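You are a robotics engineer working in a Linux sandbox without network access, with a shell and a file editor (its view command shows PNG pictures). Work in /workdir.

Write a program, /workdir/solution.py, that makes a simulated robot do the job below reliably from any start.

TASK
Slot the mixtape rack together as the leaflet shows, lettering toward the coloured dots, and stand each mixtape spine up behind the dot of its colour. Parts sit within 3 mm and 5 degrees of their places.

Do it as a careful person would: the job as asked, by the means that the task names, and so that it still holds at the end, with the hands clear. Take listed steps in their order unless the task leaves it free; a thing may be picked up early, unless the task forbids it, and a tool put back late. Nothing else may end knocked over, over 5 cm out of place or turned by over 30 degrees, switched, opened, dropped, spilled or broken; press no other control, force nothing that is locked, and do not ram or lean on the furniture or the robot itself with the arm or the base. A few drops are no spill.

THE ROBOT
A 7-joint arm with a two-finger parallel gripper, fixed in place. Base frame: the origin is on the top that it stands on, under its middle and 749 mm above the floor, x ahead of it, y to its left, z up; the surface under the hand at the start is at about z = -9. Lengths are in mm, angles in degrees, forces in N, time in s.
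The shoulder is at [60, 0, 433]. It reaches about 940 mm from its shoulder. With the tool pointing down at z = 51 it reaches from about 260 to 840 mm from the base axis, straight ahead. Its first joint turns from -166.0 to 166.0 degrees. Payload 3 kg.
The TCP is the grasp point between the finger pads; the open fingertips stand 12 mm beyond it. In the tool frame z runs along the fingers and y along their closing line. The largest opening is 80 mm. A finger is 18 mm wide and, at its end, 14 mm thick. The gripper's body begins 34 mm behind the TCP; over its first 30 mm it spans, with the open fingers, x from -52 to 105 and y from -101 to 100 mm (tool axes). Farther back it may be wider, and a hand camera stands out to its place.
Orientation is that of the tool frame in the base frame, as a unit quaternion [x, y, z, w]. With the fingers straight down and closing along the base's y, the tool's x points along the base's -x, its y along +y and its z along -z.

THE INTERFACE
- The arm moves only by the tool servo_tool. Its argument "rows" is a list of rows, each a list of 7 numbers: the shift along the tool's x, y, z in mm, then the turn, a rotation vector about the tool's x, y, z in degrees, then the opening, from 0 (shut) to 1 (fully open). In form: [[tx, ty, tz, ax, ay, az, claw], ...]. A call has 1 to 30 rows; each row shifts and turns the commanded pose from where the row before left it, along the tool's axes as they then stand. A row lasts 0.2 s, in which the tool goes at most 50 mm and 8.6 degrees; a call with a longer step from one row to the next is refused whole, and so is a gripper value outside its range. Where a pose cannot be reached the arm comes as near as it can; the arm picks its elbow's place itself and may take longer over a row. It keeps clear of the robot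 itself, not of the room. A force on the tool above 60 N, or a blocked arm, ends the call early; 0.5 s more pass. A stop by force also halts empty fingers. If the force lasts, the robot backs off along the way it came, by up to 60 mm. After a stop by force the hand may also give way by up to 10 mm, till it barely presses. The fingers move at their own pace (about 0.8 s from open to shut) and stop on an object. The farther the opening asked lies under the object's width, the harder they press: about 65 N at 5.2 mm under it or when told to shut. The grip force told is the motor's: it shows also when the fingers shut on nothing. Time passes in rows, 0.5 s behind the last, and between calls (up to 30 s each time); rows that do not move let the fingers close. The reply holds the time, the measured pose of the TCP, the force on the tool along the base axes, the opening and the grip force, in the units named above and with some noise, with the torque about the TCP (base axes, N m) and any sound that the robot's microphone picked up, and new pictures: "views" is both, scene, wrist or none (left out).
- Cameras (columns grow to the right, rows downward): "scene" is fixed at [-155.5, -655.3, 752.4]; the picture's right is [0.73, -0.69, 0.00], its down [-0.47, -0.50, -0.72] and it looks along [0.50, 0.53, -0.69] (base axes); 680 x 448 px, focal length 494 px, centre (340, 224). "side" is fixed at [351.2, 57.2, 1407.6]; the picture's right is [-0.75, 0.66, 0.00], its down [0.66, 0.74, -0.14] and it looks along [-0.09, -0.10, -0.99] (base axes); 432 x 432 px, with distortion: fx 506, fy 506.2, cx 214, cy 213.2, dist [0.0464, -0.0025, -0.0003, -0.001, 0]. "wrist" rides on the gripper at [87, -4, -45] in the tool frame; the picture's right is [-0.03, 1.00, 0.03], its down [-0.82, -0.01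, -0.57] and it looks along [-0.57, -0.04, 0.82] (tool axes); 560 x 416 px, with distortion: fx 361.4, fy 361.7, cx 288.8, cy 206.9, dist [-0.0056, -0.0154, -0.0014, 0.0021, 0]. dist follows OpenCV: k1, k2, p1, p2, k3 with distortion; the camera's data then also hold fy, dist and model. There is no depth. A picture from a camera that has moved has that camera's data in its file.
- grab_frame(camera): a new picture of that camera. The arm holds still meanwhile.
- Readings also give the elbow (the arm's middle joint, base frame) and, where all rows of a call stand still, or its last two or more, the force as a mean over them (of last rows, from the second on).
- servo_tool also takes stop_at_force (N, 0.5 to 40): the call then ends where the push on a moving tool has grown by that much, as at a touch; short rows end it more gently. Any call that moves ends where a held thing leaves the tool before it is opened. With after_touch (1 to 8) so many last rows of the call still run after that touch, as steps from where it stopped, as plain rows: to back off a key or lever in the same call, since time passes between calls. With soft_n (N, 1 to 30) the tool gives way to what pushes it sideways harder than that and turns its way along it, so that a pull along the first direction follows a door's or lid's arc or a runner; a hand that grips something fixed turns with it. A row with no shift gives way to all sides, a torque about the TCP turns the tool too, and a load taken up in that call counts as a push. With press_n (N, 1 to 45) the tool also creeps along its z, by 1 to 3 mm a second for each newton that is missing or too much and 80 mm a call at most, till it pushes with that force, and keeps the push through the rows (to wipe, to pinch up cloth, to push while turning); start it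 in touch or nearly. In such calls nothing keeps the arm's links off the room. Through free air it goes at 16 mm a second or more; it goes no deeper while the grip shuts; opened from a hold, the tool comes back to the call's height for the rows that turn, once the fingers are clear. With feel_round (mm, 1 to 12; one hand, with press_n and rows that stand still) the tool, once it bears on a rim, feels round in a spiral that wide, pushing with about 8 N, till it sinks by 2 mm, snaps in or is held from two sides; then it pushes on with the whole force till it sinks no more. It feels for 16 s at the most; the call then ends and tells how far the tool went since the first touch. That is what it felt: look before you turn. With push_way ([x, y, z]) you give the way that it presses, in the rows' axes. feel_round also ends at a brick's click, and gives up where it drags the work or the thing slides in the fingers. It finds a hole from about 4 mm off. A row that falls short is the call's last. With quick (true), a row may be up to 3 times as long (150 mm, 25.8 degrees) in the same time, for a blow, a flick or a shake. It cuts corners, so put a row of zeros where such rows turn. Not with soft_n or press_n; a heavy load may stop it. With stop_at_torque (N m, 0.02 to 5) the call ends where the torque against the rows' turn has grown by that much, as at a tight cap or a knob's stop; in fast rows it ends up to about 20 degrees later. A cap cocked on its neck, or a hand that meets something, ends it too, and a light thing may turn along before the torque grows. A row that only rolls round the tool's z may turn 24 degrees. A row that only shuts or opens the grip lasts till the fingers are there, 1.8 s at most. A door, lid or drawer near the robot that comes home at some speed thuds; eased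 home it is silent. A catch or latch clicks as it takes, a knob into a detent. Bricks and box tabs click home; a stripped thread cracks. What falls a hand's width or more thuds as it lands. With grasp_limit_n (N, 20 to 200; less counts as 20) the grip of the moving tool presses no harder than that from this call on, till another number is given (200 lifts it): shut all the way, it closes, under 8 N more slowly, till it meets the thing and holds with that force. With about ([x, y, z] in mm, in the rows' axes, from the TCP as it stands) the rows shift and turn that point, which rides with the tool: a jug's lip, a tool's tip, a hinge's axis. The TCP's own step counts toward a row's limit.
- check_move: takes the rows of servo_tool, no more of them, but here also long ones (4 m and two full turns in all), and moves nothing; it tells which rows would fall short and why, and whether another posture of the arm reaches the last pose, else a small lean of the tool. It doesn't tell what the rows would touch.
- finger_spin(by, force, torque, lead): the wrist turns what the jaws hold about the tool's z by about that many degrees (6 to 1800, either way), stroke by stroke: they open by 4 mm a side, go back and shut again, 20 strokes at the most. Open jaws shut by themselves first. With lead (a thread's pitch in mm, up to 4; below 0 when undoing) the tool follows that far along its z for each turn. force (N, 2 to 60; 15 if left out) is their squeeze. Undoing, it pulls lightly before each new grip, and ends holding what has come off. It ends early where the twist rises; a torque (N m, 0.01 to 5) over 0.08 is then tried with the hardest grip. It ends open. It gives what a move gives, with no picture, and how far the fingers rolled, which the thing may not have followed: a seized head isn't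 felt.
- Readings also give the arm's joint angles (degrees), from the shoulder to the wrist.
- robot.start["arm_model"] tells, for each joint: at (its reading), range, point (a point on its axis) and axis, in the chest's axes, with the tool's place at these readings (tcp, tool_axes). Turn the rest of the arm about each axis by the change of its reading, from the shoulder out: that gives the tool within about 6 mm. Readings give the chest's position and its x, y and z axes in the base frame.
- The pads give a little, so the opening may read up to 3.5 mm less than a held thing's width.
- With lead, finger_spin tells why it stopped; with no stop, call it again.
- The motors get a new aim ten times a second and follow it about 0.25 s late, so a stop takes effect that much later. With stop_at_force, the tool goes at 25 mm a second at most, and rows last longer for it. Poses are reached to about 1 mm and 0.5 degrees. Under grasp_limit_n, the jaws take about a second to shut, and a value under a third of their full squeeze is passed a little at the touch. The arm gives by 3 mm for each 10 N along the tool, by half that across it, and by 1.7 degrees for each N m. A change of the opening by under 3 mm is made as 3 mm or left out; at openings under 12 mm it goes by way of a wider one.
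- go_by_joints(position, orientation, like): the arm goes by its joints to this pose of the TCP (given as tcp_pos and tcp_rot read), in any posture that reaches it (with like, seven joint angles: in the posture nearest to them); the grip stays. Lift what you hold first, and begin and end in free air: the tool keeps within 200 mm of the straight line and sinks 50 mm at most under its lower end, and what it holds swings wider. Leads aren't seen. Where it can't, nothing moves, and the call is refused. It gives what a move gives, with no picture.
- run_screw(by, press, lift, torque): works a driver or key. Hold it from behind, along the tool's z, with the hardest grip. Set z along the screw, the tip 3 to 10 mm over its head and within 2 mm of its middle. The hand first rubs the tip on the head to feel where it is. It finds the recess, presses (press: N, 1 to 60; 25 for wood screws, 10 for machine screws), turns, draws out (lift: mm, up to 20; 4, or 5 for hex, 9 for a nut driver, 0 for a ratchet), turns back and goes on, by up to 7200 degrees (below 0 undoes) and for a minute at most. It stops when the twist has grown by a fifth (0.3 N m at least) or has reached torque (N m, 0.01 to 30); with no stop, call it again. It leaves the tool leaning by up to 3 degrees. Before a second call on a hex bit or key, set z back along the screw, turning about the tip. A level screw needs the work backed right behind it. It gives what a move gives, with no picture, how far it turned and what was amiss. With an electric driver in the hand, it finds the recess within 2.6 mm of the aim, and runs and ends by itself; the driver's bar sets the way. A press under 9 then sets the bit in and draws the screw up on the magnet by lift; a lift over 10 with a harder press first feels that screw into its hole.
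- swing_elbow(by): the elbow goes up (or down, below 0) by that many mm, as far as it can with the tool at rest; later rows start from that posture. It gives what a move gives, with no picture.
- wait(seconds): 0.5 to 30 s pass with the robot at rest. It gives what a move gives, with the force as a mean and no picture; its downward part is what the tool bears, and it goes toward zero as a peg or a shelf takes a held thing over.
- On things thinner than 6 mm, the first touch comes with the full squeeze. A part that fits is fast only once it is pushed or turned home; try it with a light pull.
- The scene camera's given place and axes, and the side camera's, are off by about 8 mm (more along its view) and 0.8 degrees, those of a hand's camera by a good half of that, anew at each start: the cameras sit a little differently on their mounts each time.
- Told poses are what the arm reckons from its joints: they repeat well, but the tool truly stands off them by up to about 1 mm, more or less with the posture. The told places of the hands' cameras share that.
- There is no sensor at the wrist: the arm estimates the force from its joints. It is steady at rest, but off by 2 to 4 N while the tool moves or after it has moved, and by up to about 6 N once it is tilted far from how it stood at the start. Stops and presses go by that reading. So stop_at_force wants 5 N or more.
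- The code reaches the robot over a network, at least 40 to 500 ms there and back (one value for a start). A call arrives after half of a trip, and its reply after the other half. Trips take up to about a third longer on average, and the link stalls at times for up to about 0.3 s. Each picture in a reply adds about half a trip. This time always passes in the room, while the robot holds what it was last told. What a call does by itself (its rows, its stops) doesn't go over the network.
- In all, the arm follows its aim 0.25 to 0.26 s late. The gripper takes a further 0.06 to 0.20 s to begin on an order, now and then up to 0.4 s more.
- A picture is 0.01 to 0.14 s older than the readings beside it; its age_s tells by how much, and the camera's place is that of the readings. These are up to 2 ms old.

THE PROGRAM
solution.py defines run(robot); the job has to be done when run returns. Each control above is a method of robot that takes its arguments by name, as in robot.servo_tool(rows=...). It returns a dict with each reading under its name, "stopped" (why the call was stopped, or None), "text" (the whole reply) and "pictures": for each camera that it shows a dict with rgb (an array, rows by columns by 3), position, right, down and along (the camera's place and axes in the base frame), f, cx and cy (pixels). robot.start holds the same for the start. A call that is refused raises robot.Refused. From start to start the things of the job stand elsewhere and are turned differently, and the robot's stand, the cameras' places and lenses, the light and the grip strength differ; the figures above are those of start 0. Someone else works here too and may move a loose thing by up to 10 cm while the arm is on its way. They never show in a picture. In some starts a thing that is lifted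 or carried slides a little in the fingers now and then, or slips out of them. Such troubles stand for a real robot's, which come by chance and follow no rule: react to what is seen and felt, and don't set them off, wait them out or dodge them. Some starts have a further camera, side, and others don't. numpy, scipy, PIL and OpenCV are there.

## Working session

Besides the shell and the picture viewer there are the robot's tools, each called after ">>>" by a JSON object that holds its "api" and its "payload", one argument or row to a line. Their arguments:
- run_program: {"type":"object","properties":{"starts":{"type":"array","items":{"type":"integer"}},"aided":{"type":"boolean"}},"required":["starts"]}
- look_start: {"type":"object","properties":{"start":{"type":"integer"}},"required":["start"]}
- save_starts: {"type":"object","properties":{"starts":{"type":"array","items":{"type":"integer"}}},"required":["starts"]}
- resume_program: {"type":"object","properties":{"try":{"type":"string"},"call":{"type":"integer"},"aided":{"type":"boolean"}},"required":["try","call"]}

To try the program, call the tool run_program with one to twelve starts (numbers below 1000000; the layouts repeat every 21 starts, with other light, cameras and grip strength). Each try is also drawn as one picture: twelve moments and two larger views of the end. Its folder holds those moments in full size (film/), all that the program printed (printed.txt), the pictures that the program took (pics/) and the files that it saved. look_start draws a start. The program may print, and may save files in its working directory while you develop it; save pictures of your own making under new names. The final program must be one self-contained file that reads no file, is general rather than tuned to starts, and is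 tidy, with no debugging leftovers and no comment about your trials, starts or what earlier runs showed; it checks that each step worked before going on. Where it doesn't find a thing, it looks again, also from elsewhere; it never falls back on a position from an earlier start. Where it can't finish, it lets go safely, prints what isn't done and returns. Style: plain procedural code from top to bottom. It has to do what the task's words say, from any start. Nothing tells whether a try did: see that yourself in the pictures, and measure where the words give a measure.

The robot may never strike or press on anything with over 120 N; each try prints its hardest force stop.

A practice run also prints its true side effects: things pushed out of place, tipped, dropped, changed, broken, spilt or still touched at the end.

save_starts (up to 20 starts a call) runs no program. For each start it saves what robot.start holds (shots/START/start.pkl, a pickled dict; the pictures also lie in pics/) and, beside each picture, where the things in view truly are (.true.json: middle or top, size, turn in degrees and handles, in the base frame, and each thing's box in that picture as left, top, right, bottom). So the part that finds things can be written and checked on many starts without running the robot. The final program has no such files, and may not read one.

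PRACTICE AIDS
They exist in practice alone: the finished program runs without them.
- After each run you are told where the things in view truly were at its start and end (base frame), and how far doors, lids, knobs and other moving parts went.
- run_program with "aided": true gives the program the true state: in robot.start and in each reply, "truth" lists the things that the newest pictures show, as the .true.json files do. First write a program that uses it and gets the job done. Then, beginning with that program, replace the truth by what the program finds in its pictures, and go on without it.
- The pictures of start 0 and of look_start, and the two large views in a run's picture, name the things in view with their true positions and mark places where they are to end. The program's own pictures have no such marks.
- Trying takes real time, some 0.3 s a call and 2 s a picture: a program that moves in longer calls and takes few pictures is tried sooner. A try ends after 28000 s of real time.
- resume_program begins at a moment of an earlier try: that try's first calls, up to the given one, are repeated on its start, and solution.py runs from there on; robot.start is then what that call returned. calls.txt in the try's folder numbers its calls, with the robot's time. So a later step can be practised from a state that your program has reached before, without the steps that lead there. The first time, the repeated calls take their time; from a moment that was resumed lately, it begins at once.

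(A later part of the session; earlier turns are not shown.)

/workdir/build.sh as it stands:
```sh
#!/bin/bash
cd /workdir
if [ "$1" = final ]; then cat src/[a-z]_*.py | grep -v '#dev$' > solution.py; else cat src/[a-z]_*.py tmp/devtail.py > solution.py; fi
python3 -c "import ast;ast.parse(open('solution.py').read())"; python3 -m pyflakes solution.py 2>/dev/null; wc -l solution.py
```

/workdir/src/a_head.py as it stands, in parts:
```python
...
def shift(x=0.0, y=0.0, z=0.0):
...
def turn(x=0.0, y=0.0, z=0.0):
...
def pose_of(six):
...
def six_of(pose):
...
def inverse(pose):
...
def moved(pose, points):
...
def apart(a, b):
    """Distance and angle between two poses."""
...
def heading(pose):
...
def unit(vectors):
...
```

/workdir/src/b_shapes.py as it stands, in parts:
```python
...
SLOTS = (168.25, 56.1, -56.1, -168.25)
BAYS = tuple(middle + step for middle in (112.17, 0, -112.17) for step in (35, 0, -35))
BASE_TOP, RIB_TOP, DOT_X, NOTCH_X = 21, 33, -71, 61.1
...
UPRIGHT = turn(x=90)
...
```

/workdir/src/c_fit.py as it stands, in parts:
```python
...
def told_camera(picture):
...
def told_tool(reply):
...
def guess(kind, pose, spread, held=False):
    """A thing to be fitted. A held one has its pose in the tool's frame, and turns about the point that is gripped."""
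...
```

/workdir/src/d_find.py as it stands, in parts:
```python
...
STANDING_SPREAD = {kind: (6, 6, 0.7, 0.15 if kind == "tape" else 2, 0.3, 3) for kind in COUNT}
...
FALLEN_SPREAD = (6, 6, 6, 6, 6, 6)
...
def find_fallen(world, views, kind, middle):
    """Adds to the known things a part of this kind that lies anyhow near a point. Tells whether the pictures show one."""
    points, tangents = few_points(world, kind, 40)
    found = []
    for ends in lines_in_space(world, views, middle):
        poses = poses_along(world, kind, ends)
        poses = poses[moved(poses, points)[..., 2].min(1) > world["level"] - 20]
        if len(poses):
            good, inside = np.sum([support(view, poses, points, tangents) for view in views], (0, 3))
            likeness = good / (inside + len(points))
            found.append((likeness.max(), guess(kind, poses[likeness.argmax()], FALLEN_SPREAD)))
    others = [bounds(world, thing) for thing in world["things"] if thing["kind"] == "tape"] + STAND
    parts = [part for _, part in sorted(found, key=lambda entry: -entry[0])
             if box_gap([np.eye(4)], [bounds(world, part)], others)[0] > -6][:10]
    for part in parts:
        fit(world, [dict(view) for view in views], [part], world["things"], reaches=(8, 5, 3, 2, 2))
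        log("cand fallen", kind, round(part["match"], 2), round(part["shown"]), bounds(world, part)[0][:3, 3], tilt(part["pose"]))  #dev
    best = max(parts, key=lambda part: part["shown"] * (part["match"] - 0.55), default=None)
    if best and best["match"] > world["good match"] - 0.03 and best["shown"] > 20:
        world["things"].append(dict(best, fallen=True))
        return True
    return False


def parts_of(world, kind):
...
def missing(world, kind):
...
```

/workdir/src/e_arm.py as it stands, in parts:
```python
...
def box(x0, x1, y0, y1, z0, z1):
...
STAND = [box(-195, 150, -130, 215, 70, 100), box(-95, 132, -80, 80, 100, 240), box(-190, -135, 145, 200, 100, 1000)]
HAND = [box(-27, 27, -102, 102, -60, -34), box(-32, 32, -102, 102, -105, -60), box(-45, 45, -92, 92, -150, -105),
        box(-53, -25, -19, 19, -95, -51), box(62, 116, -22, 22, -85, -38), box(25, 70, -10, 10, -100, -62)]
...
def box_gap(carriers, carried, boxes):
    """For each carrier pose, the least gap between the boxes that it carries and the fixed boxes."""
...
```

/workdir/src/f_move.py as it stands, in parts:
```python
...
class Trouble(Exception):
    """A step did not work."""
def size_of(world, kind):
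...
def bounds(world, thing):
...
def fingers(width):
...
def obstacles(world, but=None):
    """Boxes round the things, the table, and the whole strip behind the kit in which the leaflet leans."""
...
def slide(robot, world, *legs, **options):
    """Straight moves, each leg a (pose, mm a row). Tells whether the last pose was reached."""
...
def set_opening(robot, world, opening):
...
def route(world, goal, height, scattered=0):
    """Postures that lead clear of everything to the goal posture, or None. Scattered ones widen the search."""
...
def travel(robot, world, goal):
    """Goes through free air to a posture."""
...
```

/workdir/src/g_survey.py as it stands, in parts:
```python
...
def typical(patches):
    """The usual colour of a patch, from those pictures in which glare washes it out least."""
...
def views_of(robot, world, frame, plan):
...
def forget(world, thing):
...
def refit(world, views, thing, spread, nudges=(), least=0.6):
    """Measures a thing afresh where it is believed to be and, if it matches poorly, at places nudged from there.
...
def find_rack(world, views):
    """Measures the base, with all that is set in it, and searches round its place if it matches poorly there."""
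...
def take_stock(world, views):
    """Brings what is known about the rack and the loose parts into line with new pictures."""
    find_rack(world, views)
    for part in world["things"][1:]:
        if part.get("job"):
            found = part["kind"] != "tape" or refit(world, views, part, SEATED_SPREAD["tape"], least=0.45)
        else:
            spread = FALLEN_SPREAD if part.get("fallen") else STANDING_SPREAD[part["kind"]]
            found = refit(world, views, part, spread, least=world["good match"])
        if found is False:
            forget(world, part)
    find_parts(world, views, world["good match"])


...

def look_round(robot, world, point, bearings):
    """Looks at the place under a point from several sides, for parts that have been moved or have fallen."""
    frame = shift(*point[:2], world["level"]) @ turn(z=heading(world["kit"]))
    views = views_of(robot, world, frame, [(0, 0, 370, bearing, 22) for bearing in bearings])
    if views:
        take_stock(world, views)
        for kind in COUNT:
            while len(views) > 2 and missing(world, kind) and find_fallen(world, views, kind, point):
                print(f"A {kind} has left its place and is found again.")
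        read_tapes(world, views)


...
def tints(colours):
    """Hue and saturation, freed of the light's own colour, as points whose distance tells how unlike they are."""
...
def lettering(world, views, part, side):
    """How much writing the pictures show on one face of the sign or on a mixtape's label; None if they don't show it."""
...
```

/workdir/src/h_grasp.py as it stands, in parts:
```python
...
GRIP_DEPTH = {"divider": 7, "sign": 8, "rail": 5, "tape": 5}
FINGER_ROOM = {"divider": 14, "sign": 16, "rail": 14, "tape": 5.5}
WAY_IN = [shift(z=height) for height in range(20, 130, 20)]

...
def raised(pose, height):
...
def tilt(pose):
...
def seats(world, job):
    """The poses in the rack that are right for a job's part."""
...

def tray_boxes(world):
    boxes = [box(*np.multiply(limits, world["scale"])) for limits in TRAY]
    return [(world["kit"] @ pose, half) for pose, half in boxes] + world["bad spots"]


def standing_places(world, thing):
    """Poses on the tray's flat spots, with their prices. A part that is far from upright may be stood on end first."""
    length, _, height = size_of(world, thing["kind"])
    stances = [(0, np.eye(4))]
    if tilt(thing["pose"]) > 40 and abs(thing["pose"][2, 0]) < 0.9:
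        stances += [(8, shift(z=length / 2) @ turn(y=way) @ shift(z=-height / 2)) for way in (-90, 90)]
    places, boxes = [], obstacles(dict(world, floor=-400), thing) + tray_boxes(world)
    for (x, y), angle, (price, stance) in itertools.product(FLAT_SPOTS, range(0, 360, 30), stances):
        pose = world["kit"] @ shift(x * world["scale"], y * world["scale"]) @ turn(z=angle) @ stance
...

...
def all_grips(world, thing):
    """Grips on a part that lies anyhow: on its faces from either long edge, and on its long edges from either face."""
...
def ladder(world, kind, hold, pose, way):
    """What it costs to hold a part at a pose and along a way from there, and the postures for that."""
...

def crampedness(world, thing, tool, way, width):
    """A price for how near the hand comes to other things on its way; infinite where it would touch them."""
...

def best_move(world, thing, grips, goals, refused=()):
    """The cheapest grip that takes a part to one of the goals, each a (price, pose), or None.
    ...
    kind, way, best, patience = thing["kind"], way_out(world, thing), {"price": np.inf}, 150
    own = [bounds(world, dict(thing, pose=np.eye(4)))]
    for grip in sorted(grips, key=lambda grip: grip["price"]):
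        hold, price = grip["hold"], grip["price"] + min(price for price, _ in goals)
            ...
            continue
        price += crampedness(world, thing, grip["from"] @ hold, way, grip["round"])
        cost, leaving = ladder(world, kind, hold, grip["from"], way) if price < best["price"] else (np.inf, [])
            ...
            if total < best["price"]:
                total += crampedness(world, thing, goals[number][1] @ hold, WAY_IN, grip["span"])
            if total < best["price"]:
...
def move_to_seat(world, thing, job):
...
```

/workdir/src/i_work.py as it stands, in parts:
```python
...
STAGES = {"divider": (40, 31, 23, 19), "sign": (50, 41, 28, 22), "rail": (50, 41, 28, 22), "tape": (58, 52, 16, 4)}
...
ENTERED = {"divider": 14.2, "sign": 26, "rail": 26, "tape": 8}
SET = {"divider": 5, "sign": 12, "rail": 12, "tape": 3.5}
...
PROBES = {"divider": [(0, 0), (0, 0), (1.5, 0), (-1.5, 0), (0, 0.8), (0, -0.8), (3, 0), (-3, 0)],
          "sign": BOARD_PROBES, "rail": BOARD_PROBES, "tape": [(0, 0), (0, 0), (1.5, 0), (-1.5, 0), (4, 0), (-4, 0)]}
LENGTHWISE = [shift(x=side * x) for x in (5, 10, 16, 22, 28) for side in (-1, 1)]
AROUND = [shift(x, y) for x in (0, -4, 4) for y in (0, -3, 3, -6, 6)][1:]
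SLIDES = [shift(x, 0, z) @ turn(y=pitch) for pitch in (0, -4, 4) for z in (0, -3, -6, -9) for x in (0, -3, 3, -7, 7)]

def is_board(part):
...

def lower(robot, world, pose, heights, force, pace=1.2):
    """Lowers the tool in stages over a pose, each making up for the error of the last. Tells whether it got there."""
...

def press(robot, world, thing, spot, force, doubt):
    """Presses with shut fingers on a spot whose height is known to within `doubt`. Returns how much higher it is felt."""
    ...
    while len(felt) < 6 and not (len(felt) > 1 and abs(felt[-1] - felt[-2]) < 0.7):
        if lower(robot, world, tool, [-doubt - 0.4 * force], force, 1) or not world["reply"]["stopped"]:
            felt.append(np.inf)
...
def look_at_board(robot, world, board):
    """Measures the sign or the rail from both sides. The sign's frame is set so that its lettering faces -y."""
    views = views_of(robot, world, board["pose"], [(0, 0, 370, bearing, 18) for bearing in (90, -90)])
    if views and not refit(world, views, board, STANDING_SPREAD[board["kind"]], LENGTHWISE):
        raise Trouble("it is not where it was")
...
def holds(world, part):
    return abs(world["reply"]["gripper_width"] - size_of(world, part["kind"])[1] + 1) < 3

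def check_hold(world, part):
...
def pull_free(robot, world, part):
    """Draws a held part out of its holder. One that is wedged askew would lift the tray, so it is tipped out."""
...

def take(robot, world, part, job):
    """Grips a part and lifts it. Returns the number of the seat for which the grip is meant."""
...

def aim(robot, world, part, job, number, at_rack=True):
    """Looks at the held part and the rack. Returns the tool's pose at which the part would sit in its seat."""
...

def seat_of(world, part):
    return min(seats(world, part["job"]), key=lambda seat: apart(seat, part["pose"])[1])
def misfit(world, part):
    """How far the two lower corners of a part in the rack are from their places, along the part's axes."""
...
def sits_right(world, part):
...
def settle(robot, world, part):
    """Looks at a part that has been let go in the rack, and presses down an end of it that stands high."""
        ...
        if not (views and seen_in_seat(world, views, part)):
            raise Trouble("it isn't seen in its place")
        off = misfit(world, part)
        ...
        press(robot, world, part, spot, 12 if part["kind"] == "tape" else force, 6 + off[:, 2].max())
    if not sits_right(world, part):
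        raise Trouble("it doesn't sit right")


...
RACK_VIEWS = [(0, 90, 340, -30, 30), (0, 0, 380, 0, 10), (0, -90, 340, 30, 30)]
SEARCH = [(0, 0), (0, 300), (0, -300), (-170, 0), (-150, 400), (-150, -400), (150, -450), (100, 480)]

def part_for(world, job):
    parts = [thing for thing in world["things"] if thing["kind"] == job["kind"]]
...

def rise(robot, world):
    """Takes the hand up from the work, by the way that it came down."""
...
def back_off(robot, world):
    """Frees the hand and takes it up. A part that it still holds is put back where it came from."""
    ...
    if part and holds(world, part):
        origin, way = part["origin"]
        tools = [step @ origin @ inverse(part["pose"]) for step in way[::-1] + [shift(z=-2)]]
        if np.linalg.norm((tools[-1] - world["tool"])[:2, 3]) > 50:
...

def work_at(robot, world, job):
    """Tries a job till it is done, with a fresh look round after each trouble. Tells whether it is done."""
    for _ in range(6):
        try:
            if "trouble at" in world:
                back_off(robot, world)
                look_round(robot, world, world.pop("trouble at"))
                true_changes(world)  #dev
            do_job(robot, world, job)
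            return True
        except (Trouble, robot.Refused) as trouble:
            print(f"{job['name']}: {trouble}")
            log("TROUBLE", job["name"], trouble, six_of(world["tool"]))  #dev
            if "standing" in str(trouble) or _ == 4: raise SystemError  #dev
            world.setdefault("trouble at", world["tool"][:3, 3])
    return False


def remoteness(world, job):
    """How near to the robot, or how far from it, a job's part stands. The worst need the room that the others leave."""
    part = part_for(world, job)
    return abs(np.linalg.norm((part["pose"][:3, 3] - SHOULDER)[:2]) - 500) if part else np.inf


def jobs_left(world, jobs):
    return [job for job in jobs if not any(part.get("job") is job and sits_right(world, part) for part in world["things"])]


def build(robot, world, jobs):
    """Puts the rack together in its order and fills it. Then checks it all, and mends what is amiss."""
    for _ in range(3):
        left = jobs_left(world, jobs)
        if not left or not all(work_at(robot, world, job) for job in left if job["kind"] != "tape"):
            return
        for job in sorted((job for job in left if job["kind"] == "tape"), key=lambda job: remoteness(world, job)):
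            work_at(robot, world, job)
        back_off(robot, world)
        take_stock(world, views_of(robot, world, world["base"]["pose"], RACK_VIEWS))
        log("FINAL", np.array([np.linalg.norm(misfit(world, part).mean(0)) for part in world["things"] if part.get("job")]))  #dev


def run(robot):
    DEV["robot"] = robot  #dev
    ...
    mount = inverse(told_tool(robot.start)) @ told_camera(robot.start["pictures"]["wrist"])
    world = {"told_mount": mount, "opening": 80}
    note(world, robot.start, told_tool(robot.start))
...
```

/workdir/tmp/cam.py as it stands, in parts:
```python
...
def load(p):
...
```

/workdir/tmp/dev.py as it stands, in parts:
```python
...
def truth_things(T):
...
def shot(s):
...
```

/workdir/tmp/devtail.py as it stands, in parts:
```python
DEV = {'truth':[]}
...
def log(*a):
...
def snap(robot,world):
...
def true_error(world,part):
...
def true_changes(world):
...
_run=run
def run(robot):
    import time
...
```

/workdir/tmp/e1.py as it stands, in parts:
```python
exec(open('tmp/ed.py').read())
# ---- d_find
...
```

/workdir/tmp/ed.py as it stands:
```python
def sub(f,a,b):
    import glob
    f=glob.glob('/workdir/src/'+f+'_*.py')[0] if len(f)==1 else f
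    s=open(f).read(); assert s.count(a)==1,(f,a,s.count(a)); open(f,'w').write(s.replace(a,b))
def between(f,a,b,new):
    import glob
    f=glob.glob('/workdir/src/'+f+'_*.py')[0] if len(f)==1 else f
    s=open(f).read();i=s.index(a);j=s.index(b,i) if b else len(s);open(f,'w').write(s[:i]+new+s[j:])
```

```bash
cd /workdir && cat > tmp/e2.py <<'E'
exec(open('tmp/ed.py').read())
sub('d','''    """Adds to the known things a part of this kind that lies anyhow near a point. Tells whether the pictures show one."""''',
'''    """A part of this kind that the pictures show lying anyhow near a point, or None."""''')
sub('d','''        world["things"].append(dict(best, fallen=True))
        return True
    return False
''','''        return dict(best, fallen=True)
    return None
''')
sub('g','''            while len(views) > 2 and missing(world, kind) and find_fallen(world, views, kind, point):
                print(f"A {kind} has left its place and is found again.")
''','''            while len(views) > 2 and missing(world, kind) and (part := find_fallen(world, views, kind, point)):
                world["things"].append(right_way_up(world, views, part) if kind == "tape" else part)
''')
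sub('g','''def look_round(''','''def right_way_up(world, views, tape):
    """A mixtape that has fallen, with its frame set so that z points away from its label and to its spine."""
    turned = dict(tape, pose=tape["pose"] @ shift(z=size_of(world, "tape")[2]) @ turn(y=180))
    return max((tape, turned), key=lambda one: max(lettering(world, views, one, side) or 0 for side in (-1, 1))
               + 0.3 * one["pose"][2, 2] ** 3)


def look_round(''')

# ---- h_grasp
sub('h','''FINGER_ROOM = {"divider": 14, "sign": 16, "rail": 14, "tape": 5.5}
''','')
between('h','def tray_boxes','def standing_places','''def on_tray(world, limits):
    pose, half = box(*np.multiply(limits, world["scale"]))
    return world["kit"] @ pose, half


def tray_boxes(world):
    return [on_tray(world, limits) for limits in TRAY] + world["bad spots"]


def surroundings(world, thing):
    """Boxes that the hand must keep clear of when it is at a part. The table shows where a part lies deeper than the tray."""
    pose, half = bounds(world, thing)
    floor = min(world["floor"], pose[2, 3] - abs(pose[2, :3]) @ half)
    return obstacles(dict(world, floor=floor), thing) + STAND + [on_tray(world, (-165, 165, -412, 412, -30, 0))]


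def finger_room(world, thing, tool, width):
    """How much wider than a part the fingers open round it: at most so far that they stand half way to its neighbours."""
    boxes = surroundings(world, thing)
    return next((room for room in (15, 11, 8, 5.5, 4.5) if box_gap([tool], fingers(width + 2 * room)[:1], boxes)[0] > -1), 3.5)


''')
between('h','def crampedness','def best_move','''def crampedness(world, boxes, tool, way, width):
    """A price for how near the hand comes to the boxes on its way; infinite where it would touch them."""
    tools = np.array([np.eye(4)] + way[:4]) @ tool
    gap = box_gap(tools[:1], fingers(width), boxes + tray_boxes(world))[0] * 3 + 7
    for some in (tools[:1], tools[1:]):
        if gap > 1:
            gap = min(gap, box_gap(some, HAND, boxes).min(), box_gap(some, fingers(width), boxes).min() * 3 + 10)
    return 6 * max(1 - gap / 12, 0) ** 2 if gap > 1 else np.inf


''')
sub('h','''    own = [bounds(world, dict(thing, pose=np.eye(4)))]
''','''    own, boxes = [bounds(world, dict(thing, pose=np.eye(4)))], surroundings(world, thing)
''')
sub('h','crampedness(world, thing, grip["from"]','crampedness(world, boxes, grip["from"]')
sub('h','crampedness(world, thing, goals','crampedness(world, boxes, goals')

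# ---- i_work
sub('i','''"tape": [(0, 0), (0, 0), (1.5, 0), (-1.5, 0), (4, 0), (-4, 0)]}''','''"tape": [(0, 0), (0, 0), (2, 1), (-2, -1), (4, 0), (-4, 0)]}''')
sub('i','''SLIDES = [''','''SWAYS = [shift(y=1.8), shift(y=-1.8), shift(x=1.5), shift(x=-1.5), turn(z=0.8), turn(z=-0.8), np.eye(4)]
SLIDES = [''')
between('i','def lower(','def press(','''def lower(robot, world, poses, force, pace=1.2):
    """Lowers the tool in stages, each making up for the error of the last. Tells whether it got to the end."""
    for pose in poses:
        world["aim"] = world["tool"]
        if not slide(robot, world, (pose, pace), stop_at_force=force):
            return False
    return True


def over(tool, *heights):
    """Poses over one of the tool. They lie as straight up as can be without a shift along the fingers' closing line."""
    up = unit(np.array([0, 0, 1]) - tool[2, 1] * tool[:3, 1])
    return [shift(*up * height) @ tool for height in heights]


''')
sub('i','''        if lower(robot, world, tool, [-doubt - 0.4 * force], force, 1) or not world["reply"]["stopped"]:''',
'''        lower(robot, world, over(tool, -doubt - 0.4 * force), force, 0.7 if len(felt) == 1 else 0.5)
        if not world["reply"]["stopped"]:''')
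sub('i','''    return abs(world["reply"]["gripper_width"] - size_of(world, part["kind"])[1] + 1) < 3''',
'''    return abs(world["reply"]["gripper_width"] - part["move"]["span"] + 1) < 3''')
between('i','def take(','def aim(','''def look_closely(robot, world, part):
    """Measures a part from where the hand stands over it."""
    before = part["pose"]
    if part.get("fallen"):
        spread, nudges = (0.7, 0.7, 0.7, 0.7, 0.7, 0.7), ()
    elif is_board(part):
        spread, nudges = (0.3, 2, 0.5, 1.5, 0.1, 1), AROUND[:4]
    else:
        spread, nudges = STANDING_SPREAD[part["kind"]], AROUND + LENGTHWISE
    if not refit(world, [snap(robot, world)], part, spread, nudges, 0.7) or apart(before, part["pose"])[0] > 7:
        raise Trouble("it is not where it was")


def take(robot, world, part, job, move):
    """Grips a part and lifts it."""
    hold, lean = move["hold"], inverse(part["pose"]) @ move["from"]
    postures = ladder(world, part["kind"], hold, move["from"], move["way"])[1]
    way = move["way"][:len(postures) - 1]
    log("take", part["kind"], six_of(hold), six_of(lean)[3], move["goal"], len(way), round(move["price"], 1))  #dev
    job["failed grips"].append(hold)
    set_opening(robot, world, 44 if move["span"] < 25 else 80)
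    travel(robot, world, postures[:5][-1])
    job["failed grips"].pop()
    look_closely(robot, world, part)
    tool = part["pose"] @ lean @ hold
    set_opening(robot, world, min(move["round"] + finger_room(world, part, tool, move["round"]), 80))
    stages = over(tool, 32, 27, 22, 0)
    world["way back"] = stages[:1] + [step @ tool for step in way[2:5]]
    if slide(robot, world, (raised(way[1] @ stages[0], -20), 5), stop_at_force=8):
        lower(robot, world, stages[1:], 8, 1.5 if part.get("fallen") else 4)
    if apart(tool, world["tool"])[0] > 3.5:
        job["failed grips"].append(hold)
        raise Trouble("the fingers did not get round it")
    set_opening(robot, world, 0)
    log("  width", world["reply"]["gripper_width"], round(move["span"], 1), world["reply"]["force"])  #dev
    part["move"] = dict(move, way=way, **{"from": part["pose"] @ lean})
    check_hold(world, part)
    part.update(held=True, job=None, pose=pose_of(six_of(inverse(world["tool"]) @ tool) * [1, 0, 1, 0, 1, 0]) @ inverse(hold))
    pull_free(robot, world, part)
    slide(robot, world, *[(step @ tool, 5) for step in way[1:]], stop_at_force=10)
    log("  lifted", world["reply"]["force"], world["reply"]["gripper_width"], world["reply"]["stopped"])  #dev
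    dev_drop(robot, world, part, "lift")  #dev
    check_hold(world, part)
    if world["reply"]["stopped"] or world["reply"]["force"][2] < -12:
        raise Trouble("it caught on something")


''')
between('i','def aim(','def seat_of(','''def look_at_held(robot, world, part):
    """Measures how a part sits in the fingers. Returns the picture."""
    check_hold(world, part)
    view = snap(robot, world)
    if is_board(part):
        refit(world, [view], part, (0.01, 0.5, 0.6, 0.15, 0.4, 0.15), [shift(y=0.8), shift(y=-0.8)] + SLIDES[::5])
    elif abs(part["pose"][1, 1]) > 0.7:
        refit(world, [view], part, (1.5, 0.5, 1.5, 0.2, 1.5, 0.2), SLIDES)
    else:
        refit(world, [view], part, (1.5, 1.5, 0.5, 0.5, 0.2, 1.5), [UPRIGHT @ slip @ inverse(UPRIGHT) for slip in SLIDES])
    true_error(world, part)  #dev
    return view


def push_home(robot, world, part, home):
    """Lowers the held part into its seat, gently till it has entered its joint. Returns how far it stays above."""
    kind = part["kind"]
    lower(robot, world, [raised(home, height) for height in STAGES[kind][1:] + (-2,)], 9)
    left = world["tool"][2, 3] - home[2, 3]
    log("  end", six_of(inverse(home) @ world["tool"]), world["reply"]["stopped"], world["reply"]["force"])  #dev
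    if kind == "tape" and 1.2 < left < ENTERED[kind]:
        # It may rest on the foot of a rib; swaying it under a light push takes it off that.
        world["aim"] = tool = world["tool"]
        slide(robot, world, *[(tool @ part["pose"] @ sway @ inverse(part["pose"]), 0.8) for sway in SWAYS],
              press_n=7, push_way=(-tool[2, :3]).tolist())
        log("  pressed sway", six_of(inverse(home) @ world["tool"]), world["reply"]["stopped"], world["reply"]["force"])  #dev
    for force in () if kind == "tape" else (20, 30, 40):
        if left > ENTERED[kind] or (force > 20 and left < 1):
            break
        lower(robot, world, [raised(home, -3 - 0.35 * force)], force, 1)
        left = world["tool"][2, 3] - home[2, 3]
        log("  pressed", force, six_of(inverse(home) @ world["tool"]), world["reply"]["stopped"], world["reply"]["force"])  #dev
    return world["tool"][2, 3] - home[2, 3]


def let_go(robot, world, part, pose):
    part.update(held=False, pose=pose)
    span = part["move"]["span"]
    set_opening(robot, world, min(span + max(finger_room(world, part, world["tool"], span), 4), 80))
    slide(robot, world, (over(world["aim"], 26)[0], 4), stop_at_force=10)
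    slide(robot, world, (raised(world["aim"], 46), 15))


def carry(robot, world, part, job, pose):
    """Takes the held part through free air to over a pose."""
    postures = ladder(world, part["kind"], inverse(part["pose"]), pose, WAY_IN)[1]
    job["failed grips"].append(part["move"]["hold"])
    if len(postures) < 4:
        raise Trouble("this grip doesn't reach its place")
    travel(robot, world, postures[-1])
    job["failed grips"].pop()
    dev_drop(robot, world, part, "carry")  #dev


def bring_over(robot, world, part, job):
    """Carries the held part over its seat, and follows a rack that has been moved. Returns the tool's pose at the seat."""
    for _ in range(3):
        carry(robot, world, part, job, seats(world, job)[part["move"]["goal"]])
        find_rack(world, [look_at_held(robot, world, part)])
        home = seats(world, job)[part["move"]["goal"]] @ inverse(part["pose"])
        if np.linalg.norm((home - world["tool"])[:2, 3]) < 10 and apart(home, world["tool"])[1] < 5:
            return home
    raise Trouble("the rack keeps showing in other places")


def put_in(robot, world, part, job):
    kind, number = part["kind"], part["move"]["goal"]
    for probe in PROBES[kind]:
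        home = bring_over(robot, world, part, job)
        top = world["tool"][2, 3] - home[2, 3]
        clear_of_sign = shift(*world["base"]["pose"][:3, 0] * -6 * (kind == "tape")) @ home
        slide(robot, world, (raised(clear_of_sign, top), 3), (raised(clear_of_sign, STAGES[kind][0]), 5), stop_at_force=9)
        view = look_at_held(robot, world, part)
        if kind != "tape":
            find_rack(world, [view])
        home = seats(world, job)[number] @ shift(*probe) @ inverse(part["pose"])
        if apart(home, clear_of_sign)[0] < 15 + np.linalg.norm(probe):
            left = push_home(robot, world, part, home)
            check_hold(world, part)
            if left < SET[kind]:
                part["job"] = job
                return let_go(robot, world, part, raised(seats(world, job)[number], max(left, 0)))
        slide(robot, world, (raised(world["aim"], top + home[2, 3] - world["tool"][2, 3]), 5), stop_at_force=15)
    raise Trouble("it does not go in")


def look_at_fallen(robot, world, part):
    """Measures from all sides a part that lies or stands outside the holders."""
    frame = shift(*bounds(world, part)[0][:3, 3] - [0, 0, 30]) @ turn(z=heading(world["kit"]))
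    distance = 220 + size_of(world, part["kind"])[0] / 2.5
    views = views_of(robot, world, frame, [(0, 0, distance, bearing, 28) for bearing in (45, 135, -135, -45)])
    nudges = [pose_of(np.eye(6)[axis] * step) for axis in range(6) for step in (-5, 5)]
    if not (views and refit(world, views, part, FALLEN_SPREAD, nudges, world["good match"] - 0.05)):
        forget(world, part)
        raise Trouble("it is not where it was")


def stand_up(robot, world, part, job):
    """Sets a part down on a flat spot of the tray, upright or a step nearer to that. Tells whether a grip was found."""
    places = standing_places(world, part)
    move = best_move(world, part, all_grips(world, part), places, job["failed grips"]) if places else None
    if move is None:
        return False
    place = places[move["goal"]][1]
    log("stand up", tilt(part["pose"]), "to", six_of(inverse(world["kit"]) @ place))  #dev
    take(robot, world, part, job, move)
    carry(robot, world, part, job, place)
    look_at_held(robot, world, part)
    tool = place @ inverse(part["pose"])
    if slide(robot, world, (raised(tool, 25), 5), stop_at_force=8):
        lower(robot, world, over(tool, 8, -6), 6, 0.7)
    check_hold(world, part)
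    log("  set down", six_of(inverse(tool) @ world["tool"]), world["tool"][2, 3] - tool[2, 3], world["reply"]["stopped"], world["reply"]["force"])  #dev
    if world["tool"][2, 3] - tool[2, 3] > 4.5:
        world["bad spots"].append(bounds(world, dict(part, pose=place)))
        raise Trouble("something is in the way where it was to stand")
    let_go(robot, world, part, place)
    part["fallen"], job["failed grips"] = True, []
    return True


''')
between('i','def part_for(','def rise(','''def sort_tapes(world):
    """Gives each mixtape that has no bay yet the free bay whose dot is most like it."""
    tapes = parts_of(world, "tape")
    if tapes:
        unlike = ((tints([typical(tape["colours"]) for tape in tapes])[:, None] - world["dots"]) ** 2).sum(2)
        given = [[tape.get("bay") == bay for bay in BAYS] for tape in tapes]
        for tape, number in zip(tapes, linear_sum_assignment(unlike - 100 * np.array(given))[1]):
            tape["bay"] = BAYS[number]


def part_for(world, job):
    """The part for a job. Of like ones, that which is in the job's seat already, else the nearest that stands."""
    seat = seats(world, job)[0]
    free = [part for part in parts_of(world, job["kind"])
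            if (part.get("bay") == job["at"][1] if job["kind"] == "tape" else (part.get("job") or job) is job)]
    return min(free, key=lambda part: apart(part["pose"], seat)[0] + 9 * tilt(part["pose"]), default=None)


def search(robot, world, job):
    """Looks in one place after another till the part for a job is known."""
    for x, y in SEARCH:
        if not missing(world, "tape"):
            sort_tapes(world)
        if part_for(world, job):
            break
        look_round(robot, world, moved(world["kit"], [(x, y, 0)])[0], (0, 110, -110))
    if job["kind"] == "tape":
        sort_tapes(world)
    return part_for(world, job)


def is_in_seat(world, part, job):
    """Whether a part is so near to its seat that at most a push is wanting."""
    offs = [apart(part["pose"] @ turn(z=angle), seats(world, job)[0]) for angle in (0, 180)]
    return any(distance < 18 and angle < (6 if part["kind"] == "tape" else 15) for distance, angle in offs)


def do_job(robot, world, job):
    """Gets a job's part into its seat. Tells whether that could be begun: the part may be lost or out of reach."""
    part = search(robot, world, job)
    for _ in range(5 if part else 0):
        if is_in_seat(world, part, job) and not part.pop("sits wrong", False):
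            part["job"] = job
            settle(robot, world, part)
            return True
        part["job"] = None
        if part.get("fallen"):
            look_at_fallen(robot, world, part)
        if is_board(part) and tilt(part["pose"]) < 20:
            look_at_board(robot, world, part)
        move = move_to_seat(world, part, job)
        if move:
            take(robot, world, part, job, move)
            put_in(robot, world, part, job)
        elif not stand_up(robot, world, part, job):
            break
    print(f"{job['name']}: " + ("no grip brings it to its place" if part else "it isn't seen anywhere"))
    log("TROUBLE", job["name"], "no grip" if part else "not seen")  #dev
    return False


''')
sub('i','''    if views and not refit(world, views, board, STANDING_SPREAD[board["kind"]], LENGTHWISE):''','''    if views and not refit(world, views, board, STANDING_SPREAD[board["kind"]], LENGTHWISE):''')
sub('i','''        origin, way = part["origin"]
''','''        origin, way = part["move"]["from"], part["move"]["way"]
''')
sub('i','''            raise Trouble("it isn't seen in its place")''','''            forget(world, part)
            raise Trouble("it isn't seen in its place")''')
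sub('i','''    if not sits_right(world, part):
        raise Trouble("it doesn't sit right")''','''    if not sits_right(world, part):
        part["sits wrong"] = part["kind"] == "tape"
        raise Trouble("it doesn't sit right")''')
between('i','def work_at(','def jobs_left(','''def work_at(robot, world, job):
    """Tries a job till it is done, with a fresh look round after each trouble. Tells whether it is done."""
    for _ in range(6):
        try:
            if "trouble at" in world:
                back_off(robot, world)
                look_round(robot, world, world.pop("trouble at"), (0, 90, 180, -90))
                true_changes(world)  #dev
            return do_job(robot, world, job)
        except (Trouble, robot.Refused) as trouble:
            print(f"{job['name']}: {trouble}")
            log("TROUBLE", job["name"], trouble, six_of(world["tool"]))  #dev
            dev_trouble()  #dev
            world.setdefault("trouble at", world["tool"][:3, 3])
    return False


def urgency(world, job):
    """How much harder a mixtape is to put in once the other bays are full."""
    tape = part_for(world, job)
    now = tape and move_to_seat(world, tape, job)
    if not now:
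        return -np.inf
    others = [guess("tape", seats(world, dict(job, at=(0, bay)))[0], 0) for bay in BAYS if bay != tape["bay"]]
    later = move_to_seat(dict(world, things=world["things"] + others), tape, job)
    return later["price"] - now["price"] if later else np.inf


''')
between('i','def build(','def run(','''def build(robot, world, jobs):
    """Puts the rack together in its order and fills it. Then checks it all, and mends what is amiss."""
    for _ in range(3):
        left = jobs_left(world, jobs)
        if not left or not all(work_at(robot, world, job) for job in left if job["kind"] != "tape"):
            return
        for job in sorted((job for job in left if job["kind"] == "tape"), key=lambda job: -urgency(world, job)):
            work_at(robot, world, job)
        back_off(robot, world)
        take_stock(world, views_of(robot, world, world["base"]["pose"], RACK_VIEWS))
        log("FINAL", np.array([np.linalg.norm(misfit(world, part).mean(0)) for part in world["things"] if part.get("job")]))  #dev


''')
sub('i','''    world = {"told_mount": mount, "opening": 80}''','''    world = {"told_mount": mount, "opening": 80, "bad spots": []}''')
E
python3 tmp/e2.py && cat >> tmp/devtail.py <<'E'

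DROPS={}
def dev_drop(robot,world,part,when):
    k=(part['kind'],when);DEV[k]=DEV.get(k,0)+1
    if (part['kind'],when,DEV[k]) in DROPS:
        d=DROPS[part['kind'],when,DEV[k]]
        A=world['aim'];g=shift(*world['kit'][:3,:3]@d[:3])@shift(*A[:3,3])@turn(*(A@part['pose'])[:3,:3]@d[3:])@shift(*-A[:3,3])@A
        slide(robot,world,(g,10));log('DROP',k);set_opening(robot,world,40);set_opening(robot,world,0)
def dev_trouble():
    DEV['troubles']=DEV.get('troubles',0)+1
    if DEV['troubles']>9: raise SystemError
E
cat > tmp/plan.py <<'E'
exec(open('tmp/dev.py').read())
NAMES='red orange yellow green teal blue purple pink white'.split()
def full_shot(s):
    st,things,scale=shot(s)
    for f in glob.glob(f'shots/{s}/pics/*.true.json'):
        for t in truth_things(json.load(open(f))['things']):
            if all(apart(t['pose'],u['pose'])[0]>8 for u in things) and t['kind']!='base': things.append(t)
    base=[t for t in things if t['kind']=='base'][0];sg=[t for t in things if t['kind']=='sign'][0]
    if moved(inverse(base['pose']),[sg['pose'][:3,3]])[0][0]<0: base['pose']=base['pose']@turn(z=180)
    things.sort(key=lambda t:t['kind']!='base')
    mount = inverse(told_tool(st)) @ told_camera(st["pictures"]["wrist"])
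    w=dict(told_mount=mount,mount=mount,scale=scale,things=things,base=base,kit=base['pose'],level=base['pose'][2,3],floor=base['pose'][2,3],headroom=135,opening=44,posture=np.array(st['joint angles']))
    w['bad spots']=[]
    return w
def sim_move(w,part,move,goal):
    kind=part['kind'];hold=move['hold'];note=''
    A=ladder(w,kind,hold,move['from'],move['way'])[1]
    w['opening']=44
    r0=route(w,A[:5][-1],135) or route(w,A[:5][-1],0) or route(w,A[:5][-1],0,60)
    if r0 is None: note+='NOROUTETO'
    w['posture']=A[-1];part.update(held=True,pose=inverse(hold));w['opening']=0
    B=ladder(w,kind,hold,goal,WAY_IN)[1]
    r=route(w,B[-1],135)
    if r is None:
        r=route(w,B[-1],0) or route(w,B[-1],0,60);note+='LOW' if r else 'NOROUTE'
    part.update(held=False,pose=goal);w['posture']=B[:5][-1]
    return '%s%.0f/%dp%d%s%s'%(kind[0],move['price'],len(r or []),round((180-tilt(goal@hold))/10),'F' if abs(B[-1][4])>100 else '',note)
def mkjobs():
    return [dict(kind=k,at=at,**{'failed grips':[]}) for k,at in [("divider",(0, y)) for y in SLOTS]+[("sign",(NOTCH_X, 0)), ("rail",(-NOTCH_X, 0))]+[("tape",(0, y)) for y in BAYS]]
if __name__=='__main__':
  for s in map(int,sys.argv[1:]):
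    w=full_shot(s);t0=time.time();out=[];jobs=mkjobs()
    rng=np.random.default_rng(int(os.environ.get('SEED',0))+s)
    for t,b in zip(parts_of(w,'tape'),rng.permutation(9)): t['bay']=BAYS[b]
    def do(job):
        part=part_for(w,job)
        if not part: return
        move=move_to_seat(w,part,job)
        if not move: out.append('NOGRIP');part.update(job=job,pose=seats(w,job)[0]);return
        room=finger_room(w,part,move['from']@move['hold'],move['round'])
        out.append(sim_move(w,part,move,seats(w,job)[move['goal']]));part['job']=job
        if os.environ.get('R'): out[-1]+='(%g,%g)'%(room,finger_room(w,part,part['pose']@move['hold'],move['span']))
    for job in jobs[:6]: do(job)
    for job in sorted(jobs[6:],key=lambda j:-urgency(w,j)): do(job)
    print(s,round(time.time()-t0),' '.join(out),flush=True)
E
./build.sh; (R=1 python3 tmp/plan.py 0 1 2 3 4 6 7 8 9 > tmp/p1.txt 2>&1 &  python3 tmp/plan.py 10 11 12 13 14 15 17 18 19 20 26 > tmp/p2.txt 2>&1; wait); cat tmp/p1.txt tmp/p2.txt
```

```text
1848 solution.py
Still running in the background as job /tmp/bash_jobs.1000/411c6554b933 (pid 5572).
```

```bash
cd /workdir && cat tmp/p1.txt tmp/p2.txt; top -bn1 | head -12
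```

```text
0 75 d3/1p1(15,15) d4/1p1(15,15) d3/1p1(15,15) d1/1p0(15,15) s2/2p0(15,15) r18/1p4(15,15) t9/2p1(5.5,15) t6/2p1(5.5,3.5) t6/2p1(5.5,3.5) t9/2p1(15,8) t4/2p1(5.5,3.5) t4/1p1(5.5,3.5) t4/1p1(15,8) t2/1p0(15,3.5) t2/1p0(15,3.5)
1 30 d4/1p2(15,15) d4/1p2(15,15) d4/1p2(15,15) d5/1p2(15,15) s1/2p0(15,15) r1/1p0(15,15) t1/2p0(8,15) t4/2p1(5.5,15) t3/2p0(5.5,3.5) t8/2p1(5.5,3.5) t1/2p0(15,3.5) t1/2p0(15,3.5) t5/2p1(15,11) t1/2p0(5.5,3.5) t1/1p0(15,3.5)
2 61 d4/1p2(15,15) d4/1p2(15,15) d3/1p0(15,15) d1/1p0(15,15) s2/2p0(15,15) r8/1p2(15,15) t10/2p1(5.5,15) t8/2p1(5.5,4.5) t7/2p1(5.5,4.5) t5/2p1(5.5,11) t5/2p1(8,4.5) t4/2p0(5.5,4.5) t2/2p0(15,11) t2/2p0(15,4.5) t5/2p1(15,4.5)
3 60 d6/1p2(15,15) d5/1p2(15,15) d4/1p1(15,15) d3/1p1(15,15) s2/2p0(15,15) r7/1p1(15,15) t10/2p2(5.5,15) t10/2p2(5.5,4.5) t8/1p1(5.5,4.5) t10/2p1(5.5,11) t9/2p0(15,4.5) t2/2p0(5.5,4.5) t2/1p0(15,11) t1/1p0(15,4.5) t1/1p0(15,4.5)
4 59 d0/1p0(15,15) d1/1p0(15,15) d3/1p1(15,15) d5/1p2(15,15) s19/3p1F(15,15) r1/1p0(15,15) t11/2p3(8,15) t7/1p3(5.5,15) t5/1p2(5.5,15) t2/1p0(5.5,4.5) t6/1p2(15,11) t9/2p3(15,4.5) t4/1p2(5.5,4.5) t4/1p2(15,4.5) t5/1p2(15,4.5)
6 67 d6/1p2(15,15) d5/1p2(15,15) d4/1p1(15,15) d2/1p0(15,15) s3/2p0(15,15) r9/1p0(11,15) t18/2p1F(5.5,15) t9/2p2(8,4.5) t9/3p1(5.5,4.5) t5/2p1(5.5,11) t5/2p1(15,4.5) t3/2p0(5.5,4.5) t2/2p0(5.5,11) t7/2p0(15,4.5) t1/1p0(15,4.5)
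7 50 d4/1p2(15,15) d4/1p1(15,15) d3/1p1(15,15) d2/1p0(15,15) s2/2p0(15,15) r7/1p0(15,15) t2/2p0(5.5,15) t6/2p1(5.5,15) t4/2p1(15,3.5) t6/1p1(5.5,3.5) t10/2p1(5.5,11) t8/2p1(5.5,3.5) t1/2p0(15,11) t1/1p0(15,3.5) t1/1p0(15,3.5)
8 57 d6/1p2(15,15) d5/1p2(15,15) d4/1p2(15,15) d3/1p1(15,15) s2/2p0(15,15) r6/1p2(15,15) t2/2p0(5.5,15) t10/2p1(5.5,15) t7/1p1(5.5,3.5) t11/2p1(5.5,3.5) t4/2p1(15,3.5) t2/2p0(5.5,3.5) t1/2p0(5.5,11) t1/1p0(15,3.5) t5/2p1(15,3.5)
9 45 d5/1p2(15,15) d5/1p2(15,15) d4/1p1(15,15) d3/1p1(15,15) s2/2p0(15,15) r5/1p2(15,15) t5/2p1(8,15) t4/1p1(8,4.5) t5/2p0(5.5,4.5) t8/2p1(8,11) t2/2p0(15,4.5) t1/1p0(15,4.5) t6/2p1(8,11) t1/1p0(15,4.5) t1/2p0(15,4.5)
10 57 d0/1p0 d1/1p0 d2/1p0 d4/1p2 s12/2p0LOW r0/1p0 t11/2p3 t8/2p3 t7/1p3 t6/1p2 t2/1p0 t3/1p0 t11/2p3 t4/1p1 t5/1p2
11 18 d2/1p0 d3/1p1 d4/1p1 d4/1p1 s1/2p0 r0/1p0 t1/2p0 t2/1p0 t3/1p1 t5/2p1 t1/2p0 t1/2p0 t5/2p1 t1/1p0 t14/1p2
12 63 d5/1p2 d5/1p2 d4/1p1 d3/1p1 s2/2p0 r7/1p2 t10/3p0F t9/3p1 t7/2p1 t4/1p1 t11/2p1 t2/1p0 t1/2p0 t5/2p1 t1/1p0
13 15 d1/1p0 d3/1p0 d3/1p1 d3/1p1 s2/2p0 r0/1p0 t1/1p0 t1/1p0 t3/1p1 t1/1p0 t4/2p1 t1/2p0 t6/2p2 t10/2p3 t4/2p1
14 73 d2/1p0 d3/1p1 d3/1p1 d1/1p0 s2/2p0 r15/1p3 t3/2p0 t9/2p1 t6/2p1 t10/2p1 t6/1p1 t6/2p1 t4/1p0 t3/1p0 t2/1p0
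15 93 d5/1p2 d6/1p2 d4/1p1 d1/1p0 s3/2p0 r11/1p3 t10/3p0F t11/2p2 t10/2p2 t10/2p2 t8/2p1 t10/2p1 t10/2p1 t3/1p0 t2/1p0
17 93 d5/1p2 d5/1p2 d3/1p1 d1/1p0 s3/2p0 r11/1p3 t7/1p1 t8/2p2 t8/2p2 t8/1p1 t7/1p1 t10/2p1 t3/2p0 t8/2p1 t1/1p0
18 77 d5/1p2 d5/1p1 d3/1p1 d2/1p0 s2/2p0 r7/1p1 t9/2p2 t10/2p1 t7/3p1 t5/1p1 t4/2p0 t9/2p1 t1/1p0 t1/1p0 t5/2p1
19 57 d5/1p2 d5/1p1 d3/1p1 d2/1p0 s2/2p0 r7/1p1 t1/1p0 t9/2p2 t13/2p2 t8/3p1 t12/2p1 t4/1p1 t2/1p0 t1/1p0 t1/1p0
20 46 d1/1p0 d1/1p0 d2/1p0 d5/1p2 s8/2p1 r1/1p0 t4/1p0 t8/1p3 t9/2p3 t8/2p3 t3/1p0 t10/2p3 t3/1p0 t4/1p1 t14/2p4
top - 15:27:34 up  4:01,  0 users,  load average: 1.18, 1.44, 0.98
Tasks: 84 total, 2 running, 82 sleep, 0 d-sleep, 0 stopped, 0 zombie
%Cpu(s): 51.3 us,  0.0 sy,  0.0 ni, 48.7 id,  0.0 wa,  0.0 hi,  0.0 si,  0.0 st 
MiB Mem :   3984.7 total,   3495.8 free,    401.9 used,    319.1 buff/cache     
MiB Swap:      0.0 total,      0.0 free,      0.0 used.   3582.9 avail Mem 

  PID USER      PR  NI    VIRT    RES    SHR S  %CPU  %MEM     TIME+ COMMAND
 5585 agent     20   0  506852 108860  53312 R  99.2   2.7  10:37.10 python3.13
  443 root      20   0   21468  15760   5556 S   5.0   0.4   0:41.60 python3.13
    1 root      10 -10   65556  13560   9952 S   0.0   0.3   0:51.63 process_a+
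    2 root      20   0       0      0      0 S   0.0   0.0   0:00.00 kthreadd
    3 root      20   0       0      0      0 S   0.0   0.0   0:00.00 pool_work+
```

```bash
cd /workdir && cat > tmp/plan2.py <<'E'
import sys;A=sys.argv[1:];sys.argv=sys.argv[:1]
exec(open('tmp/plan.py').read())
def recover(w,part,job):
    out=[]
    for _ in range(5):
        t0=time.time()
        move=move_to_seat(w,part,job)
        if move: out.append(sim_move(w,part,move,seats(w,job)[move['goal']])+' SEAT');break
        places=standing_places(w,part)
        move=best_move(w,part,all_grips(w,part),places,[]) if places else None
        if not move: out.append('NOGRIP(%d places, %.0fs)'%(len(places),time.time()-t0));break
        pl=places[move['goal']][1];sl=180-tilt(move['from']@move['hold'])
        out.append('[%.0fs span%.0f slant%.0f '%(time.time()-t0,move['span'],sl)+sim_move(w,part,move,pl)+' tilt%.0f at %s]'%(tilt(pl),(inverse(w['kit'])@pl)[:2,3].round()))
    return ' '.join(out)
if A[0]=='real':
    for w,views in pickle.load(open('tmp/fallen.pkl','rb')):
        w['bad spots']=[];t=w['things'][-1];job=mkjobs()[6]
        print(recover(w,t,job),flush=True)
else:
  kind=A[0]
  for s in map(int,A[1:]):
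    w=full_shot(s);jobs=mkjobs();rng=np.random.default_rng(int(os.environ.get('SEED',0))+s)
    for t,b in zip(parts_of(w,'tape'),rng.permutation(9)): t['bay']=BAYS[b]
    n=rng.integers(6,15) if kind=='tape' else rng.integers(4)
    for job in jobs[:n]:
        p=part_for(w,job)
        if p: p.update(job=job,pose=seats(w,job)[0])
    job=jobs[n];part=part_for(w,job)
    if not part: continue
    L,T,H=size_of(w,kind);home=(inverse(w['kit'])@part['pose'])[:2,3]
    while True:
        x,y=home+rng.normal(0,70,2);z=0 if abs(x)<165 and abs(y)<412 else -9
        part['pose']=w['kit']@shift(x,y,z+T/2)@turn(z=rng.uniform(0,360))@turn(x=90)@shift(z=-H/2)
        if box_gap([np.eye(4)],[bounds(w,part)],tray_boxes(w))[0]<0: part['pose']=raised(part['pose'],10)
        if box_gap([np.eye(4)],[bounds(w,part)],obstacles(dict(w,floor=-99),part))[0]>0: break
    print(s,n,round(x),round(y),part['pose'][:2,3].round(),recover(w,part,job),flush=True)
E
(timeout 500 python3 tmp/plan2.py real > tmp/p1.txt 2>&1; timeout 300 python3 tmp/plan2.py divider 0 1 2 4 >> tmp/p1.txt 2>&1 ) & timeout 550 python3 tmp/plan2.py tape 0 1 2 3 4 6 7 8 9 10 11 > tmp/p2.txt 2>&1; wait; cat tmp/p1.txt tmp/p2.txt
```

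```text
NOGRIP(198 places, 1s)
[2s span68 slant21 t16/2p6 tilt90 at [  17. -254.]] [1s span17 slant30 t3/2p6 tilt0 at [   0. -284.]] t6/2p1 SEAT
NOGRIP(196 places, 1s)
0 2 63 259 [435. 162.] [2s span57 slant12 d17/2p9 tilt90 at [-75. 324.]] [6s span8 slant45 d14/1p4 tilt0 at [-103.  281.]] d5/1p2 SEAT
1 3 -41 401 [286.  64.] [4s span58 slant15 d14/2p7 tilt90 at [-105.  316.]] [4s span8 slant75 d22/3p2 tilt0 at [105. 287.]] d1/1p0 SEAT
2 3 16 330 [397.   5.] [3s span60 slant0 d13/2p9 tilt90 at [-93. 312.]] [2s span8 slant45 d6/2p4 tilt0 at [-108.  294.]] d7/1p2 SEAT
4 2 17 438 [ 230. -611.] NOGRIP(172 places, 1s)
0 10 58 -452 [ 251. -539.] [5s span66 slant15 t16/2p7 tilt90 at [-120.  310.]] [5s span16 slant45 t9/2p4 tilt0 at [-103.  281.]] t7/2p1 SEAT
1 13 54 -281 [ 311. -563.] [1s span67 slant30 t18/2p6 tilt90 at [  17. -306.]] [4s span16 slant30 t13/3p6 tilt0 at [-105.  287.]] t28/2p1 SEAT
2 13 -52 -364 [ -29. -552.] [4s span68 slant0 t14/2p9 tilt90 at [  17. -367.]] [7s span17 slant30 t13/2p6 tilt0 at [   0. -284.]] t2/2p0 SEAT
3 8 5 -456 [ 387. -604.] [1s span69 slant15 t15/2p7 tilt90 at [-108.  260.]] [2s span17 slant45 t10/1p4 tilt0 at [108. 294.]] t8/3p1 SEAT
4 11 -209 -177 [542. -73.] [2s span70 slant15 t15/2p7 tilt90 at [-127.  279.]] [10s span17 slant30 t16/3p6 tilt0 at [-109.  249.]] t4/1p2 SEAT
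6 12 -148 -381 [ 274. -498.] [5s span68 slant30 t15/2p6 tilt90 at [ -17. -364.]] [3s span16 slant45 t8/2p4 tilt0 at [   0. -281.]] t5/2p0 SEAT
7 13 29 -263 [ 244. -488.] NOGRIP(210 places, 4s)
8 13 -84 -424 [  44. -665.] [2s span68 slant15 t15/2p7 tilt90 at [  17. -362.]] [2s span16 slant30 t7/2p6 tilt0 at [   0. -280.]] t1/2p0 SEAT
9 12 44 -244 [ 457. -379.] NOGRIP(206 places, 1s)
10 10 -206 -299 [498.  12.] [2s span69 slant15 t15/2p7 tilt90 at [108. 261.]] [1s span17 slant30 t5/2p6 tilt0 at [108. 246.]] t3/2p0 SEAT
11 9 122 -118 [ 412. -549.] NOGRIP(202 places, 1s)
```

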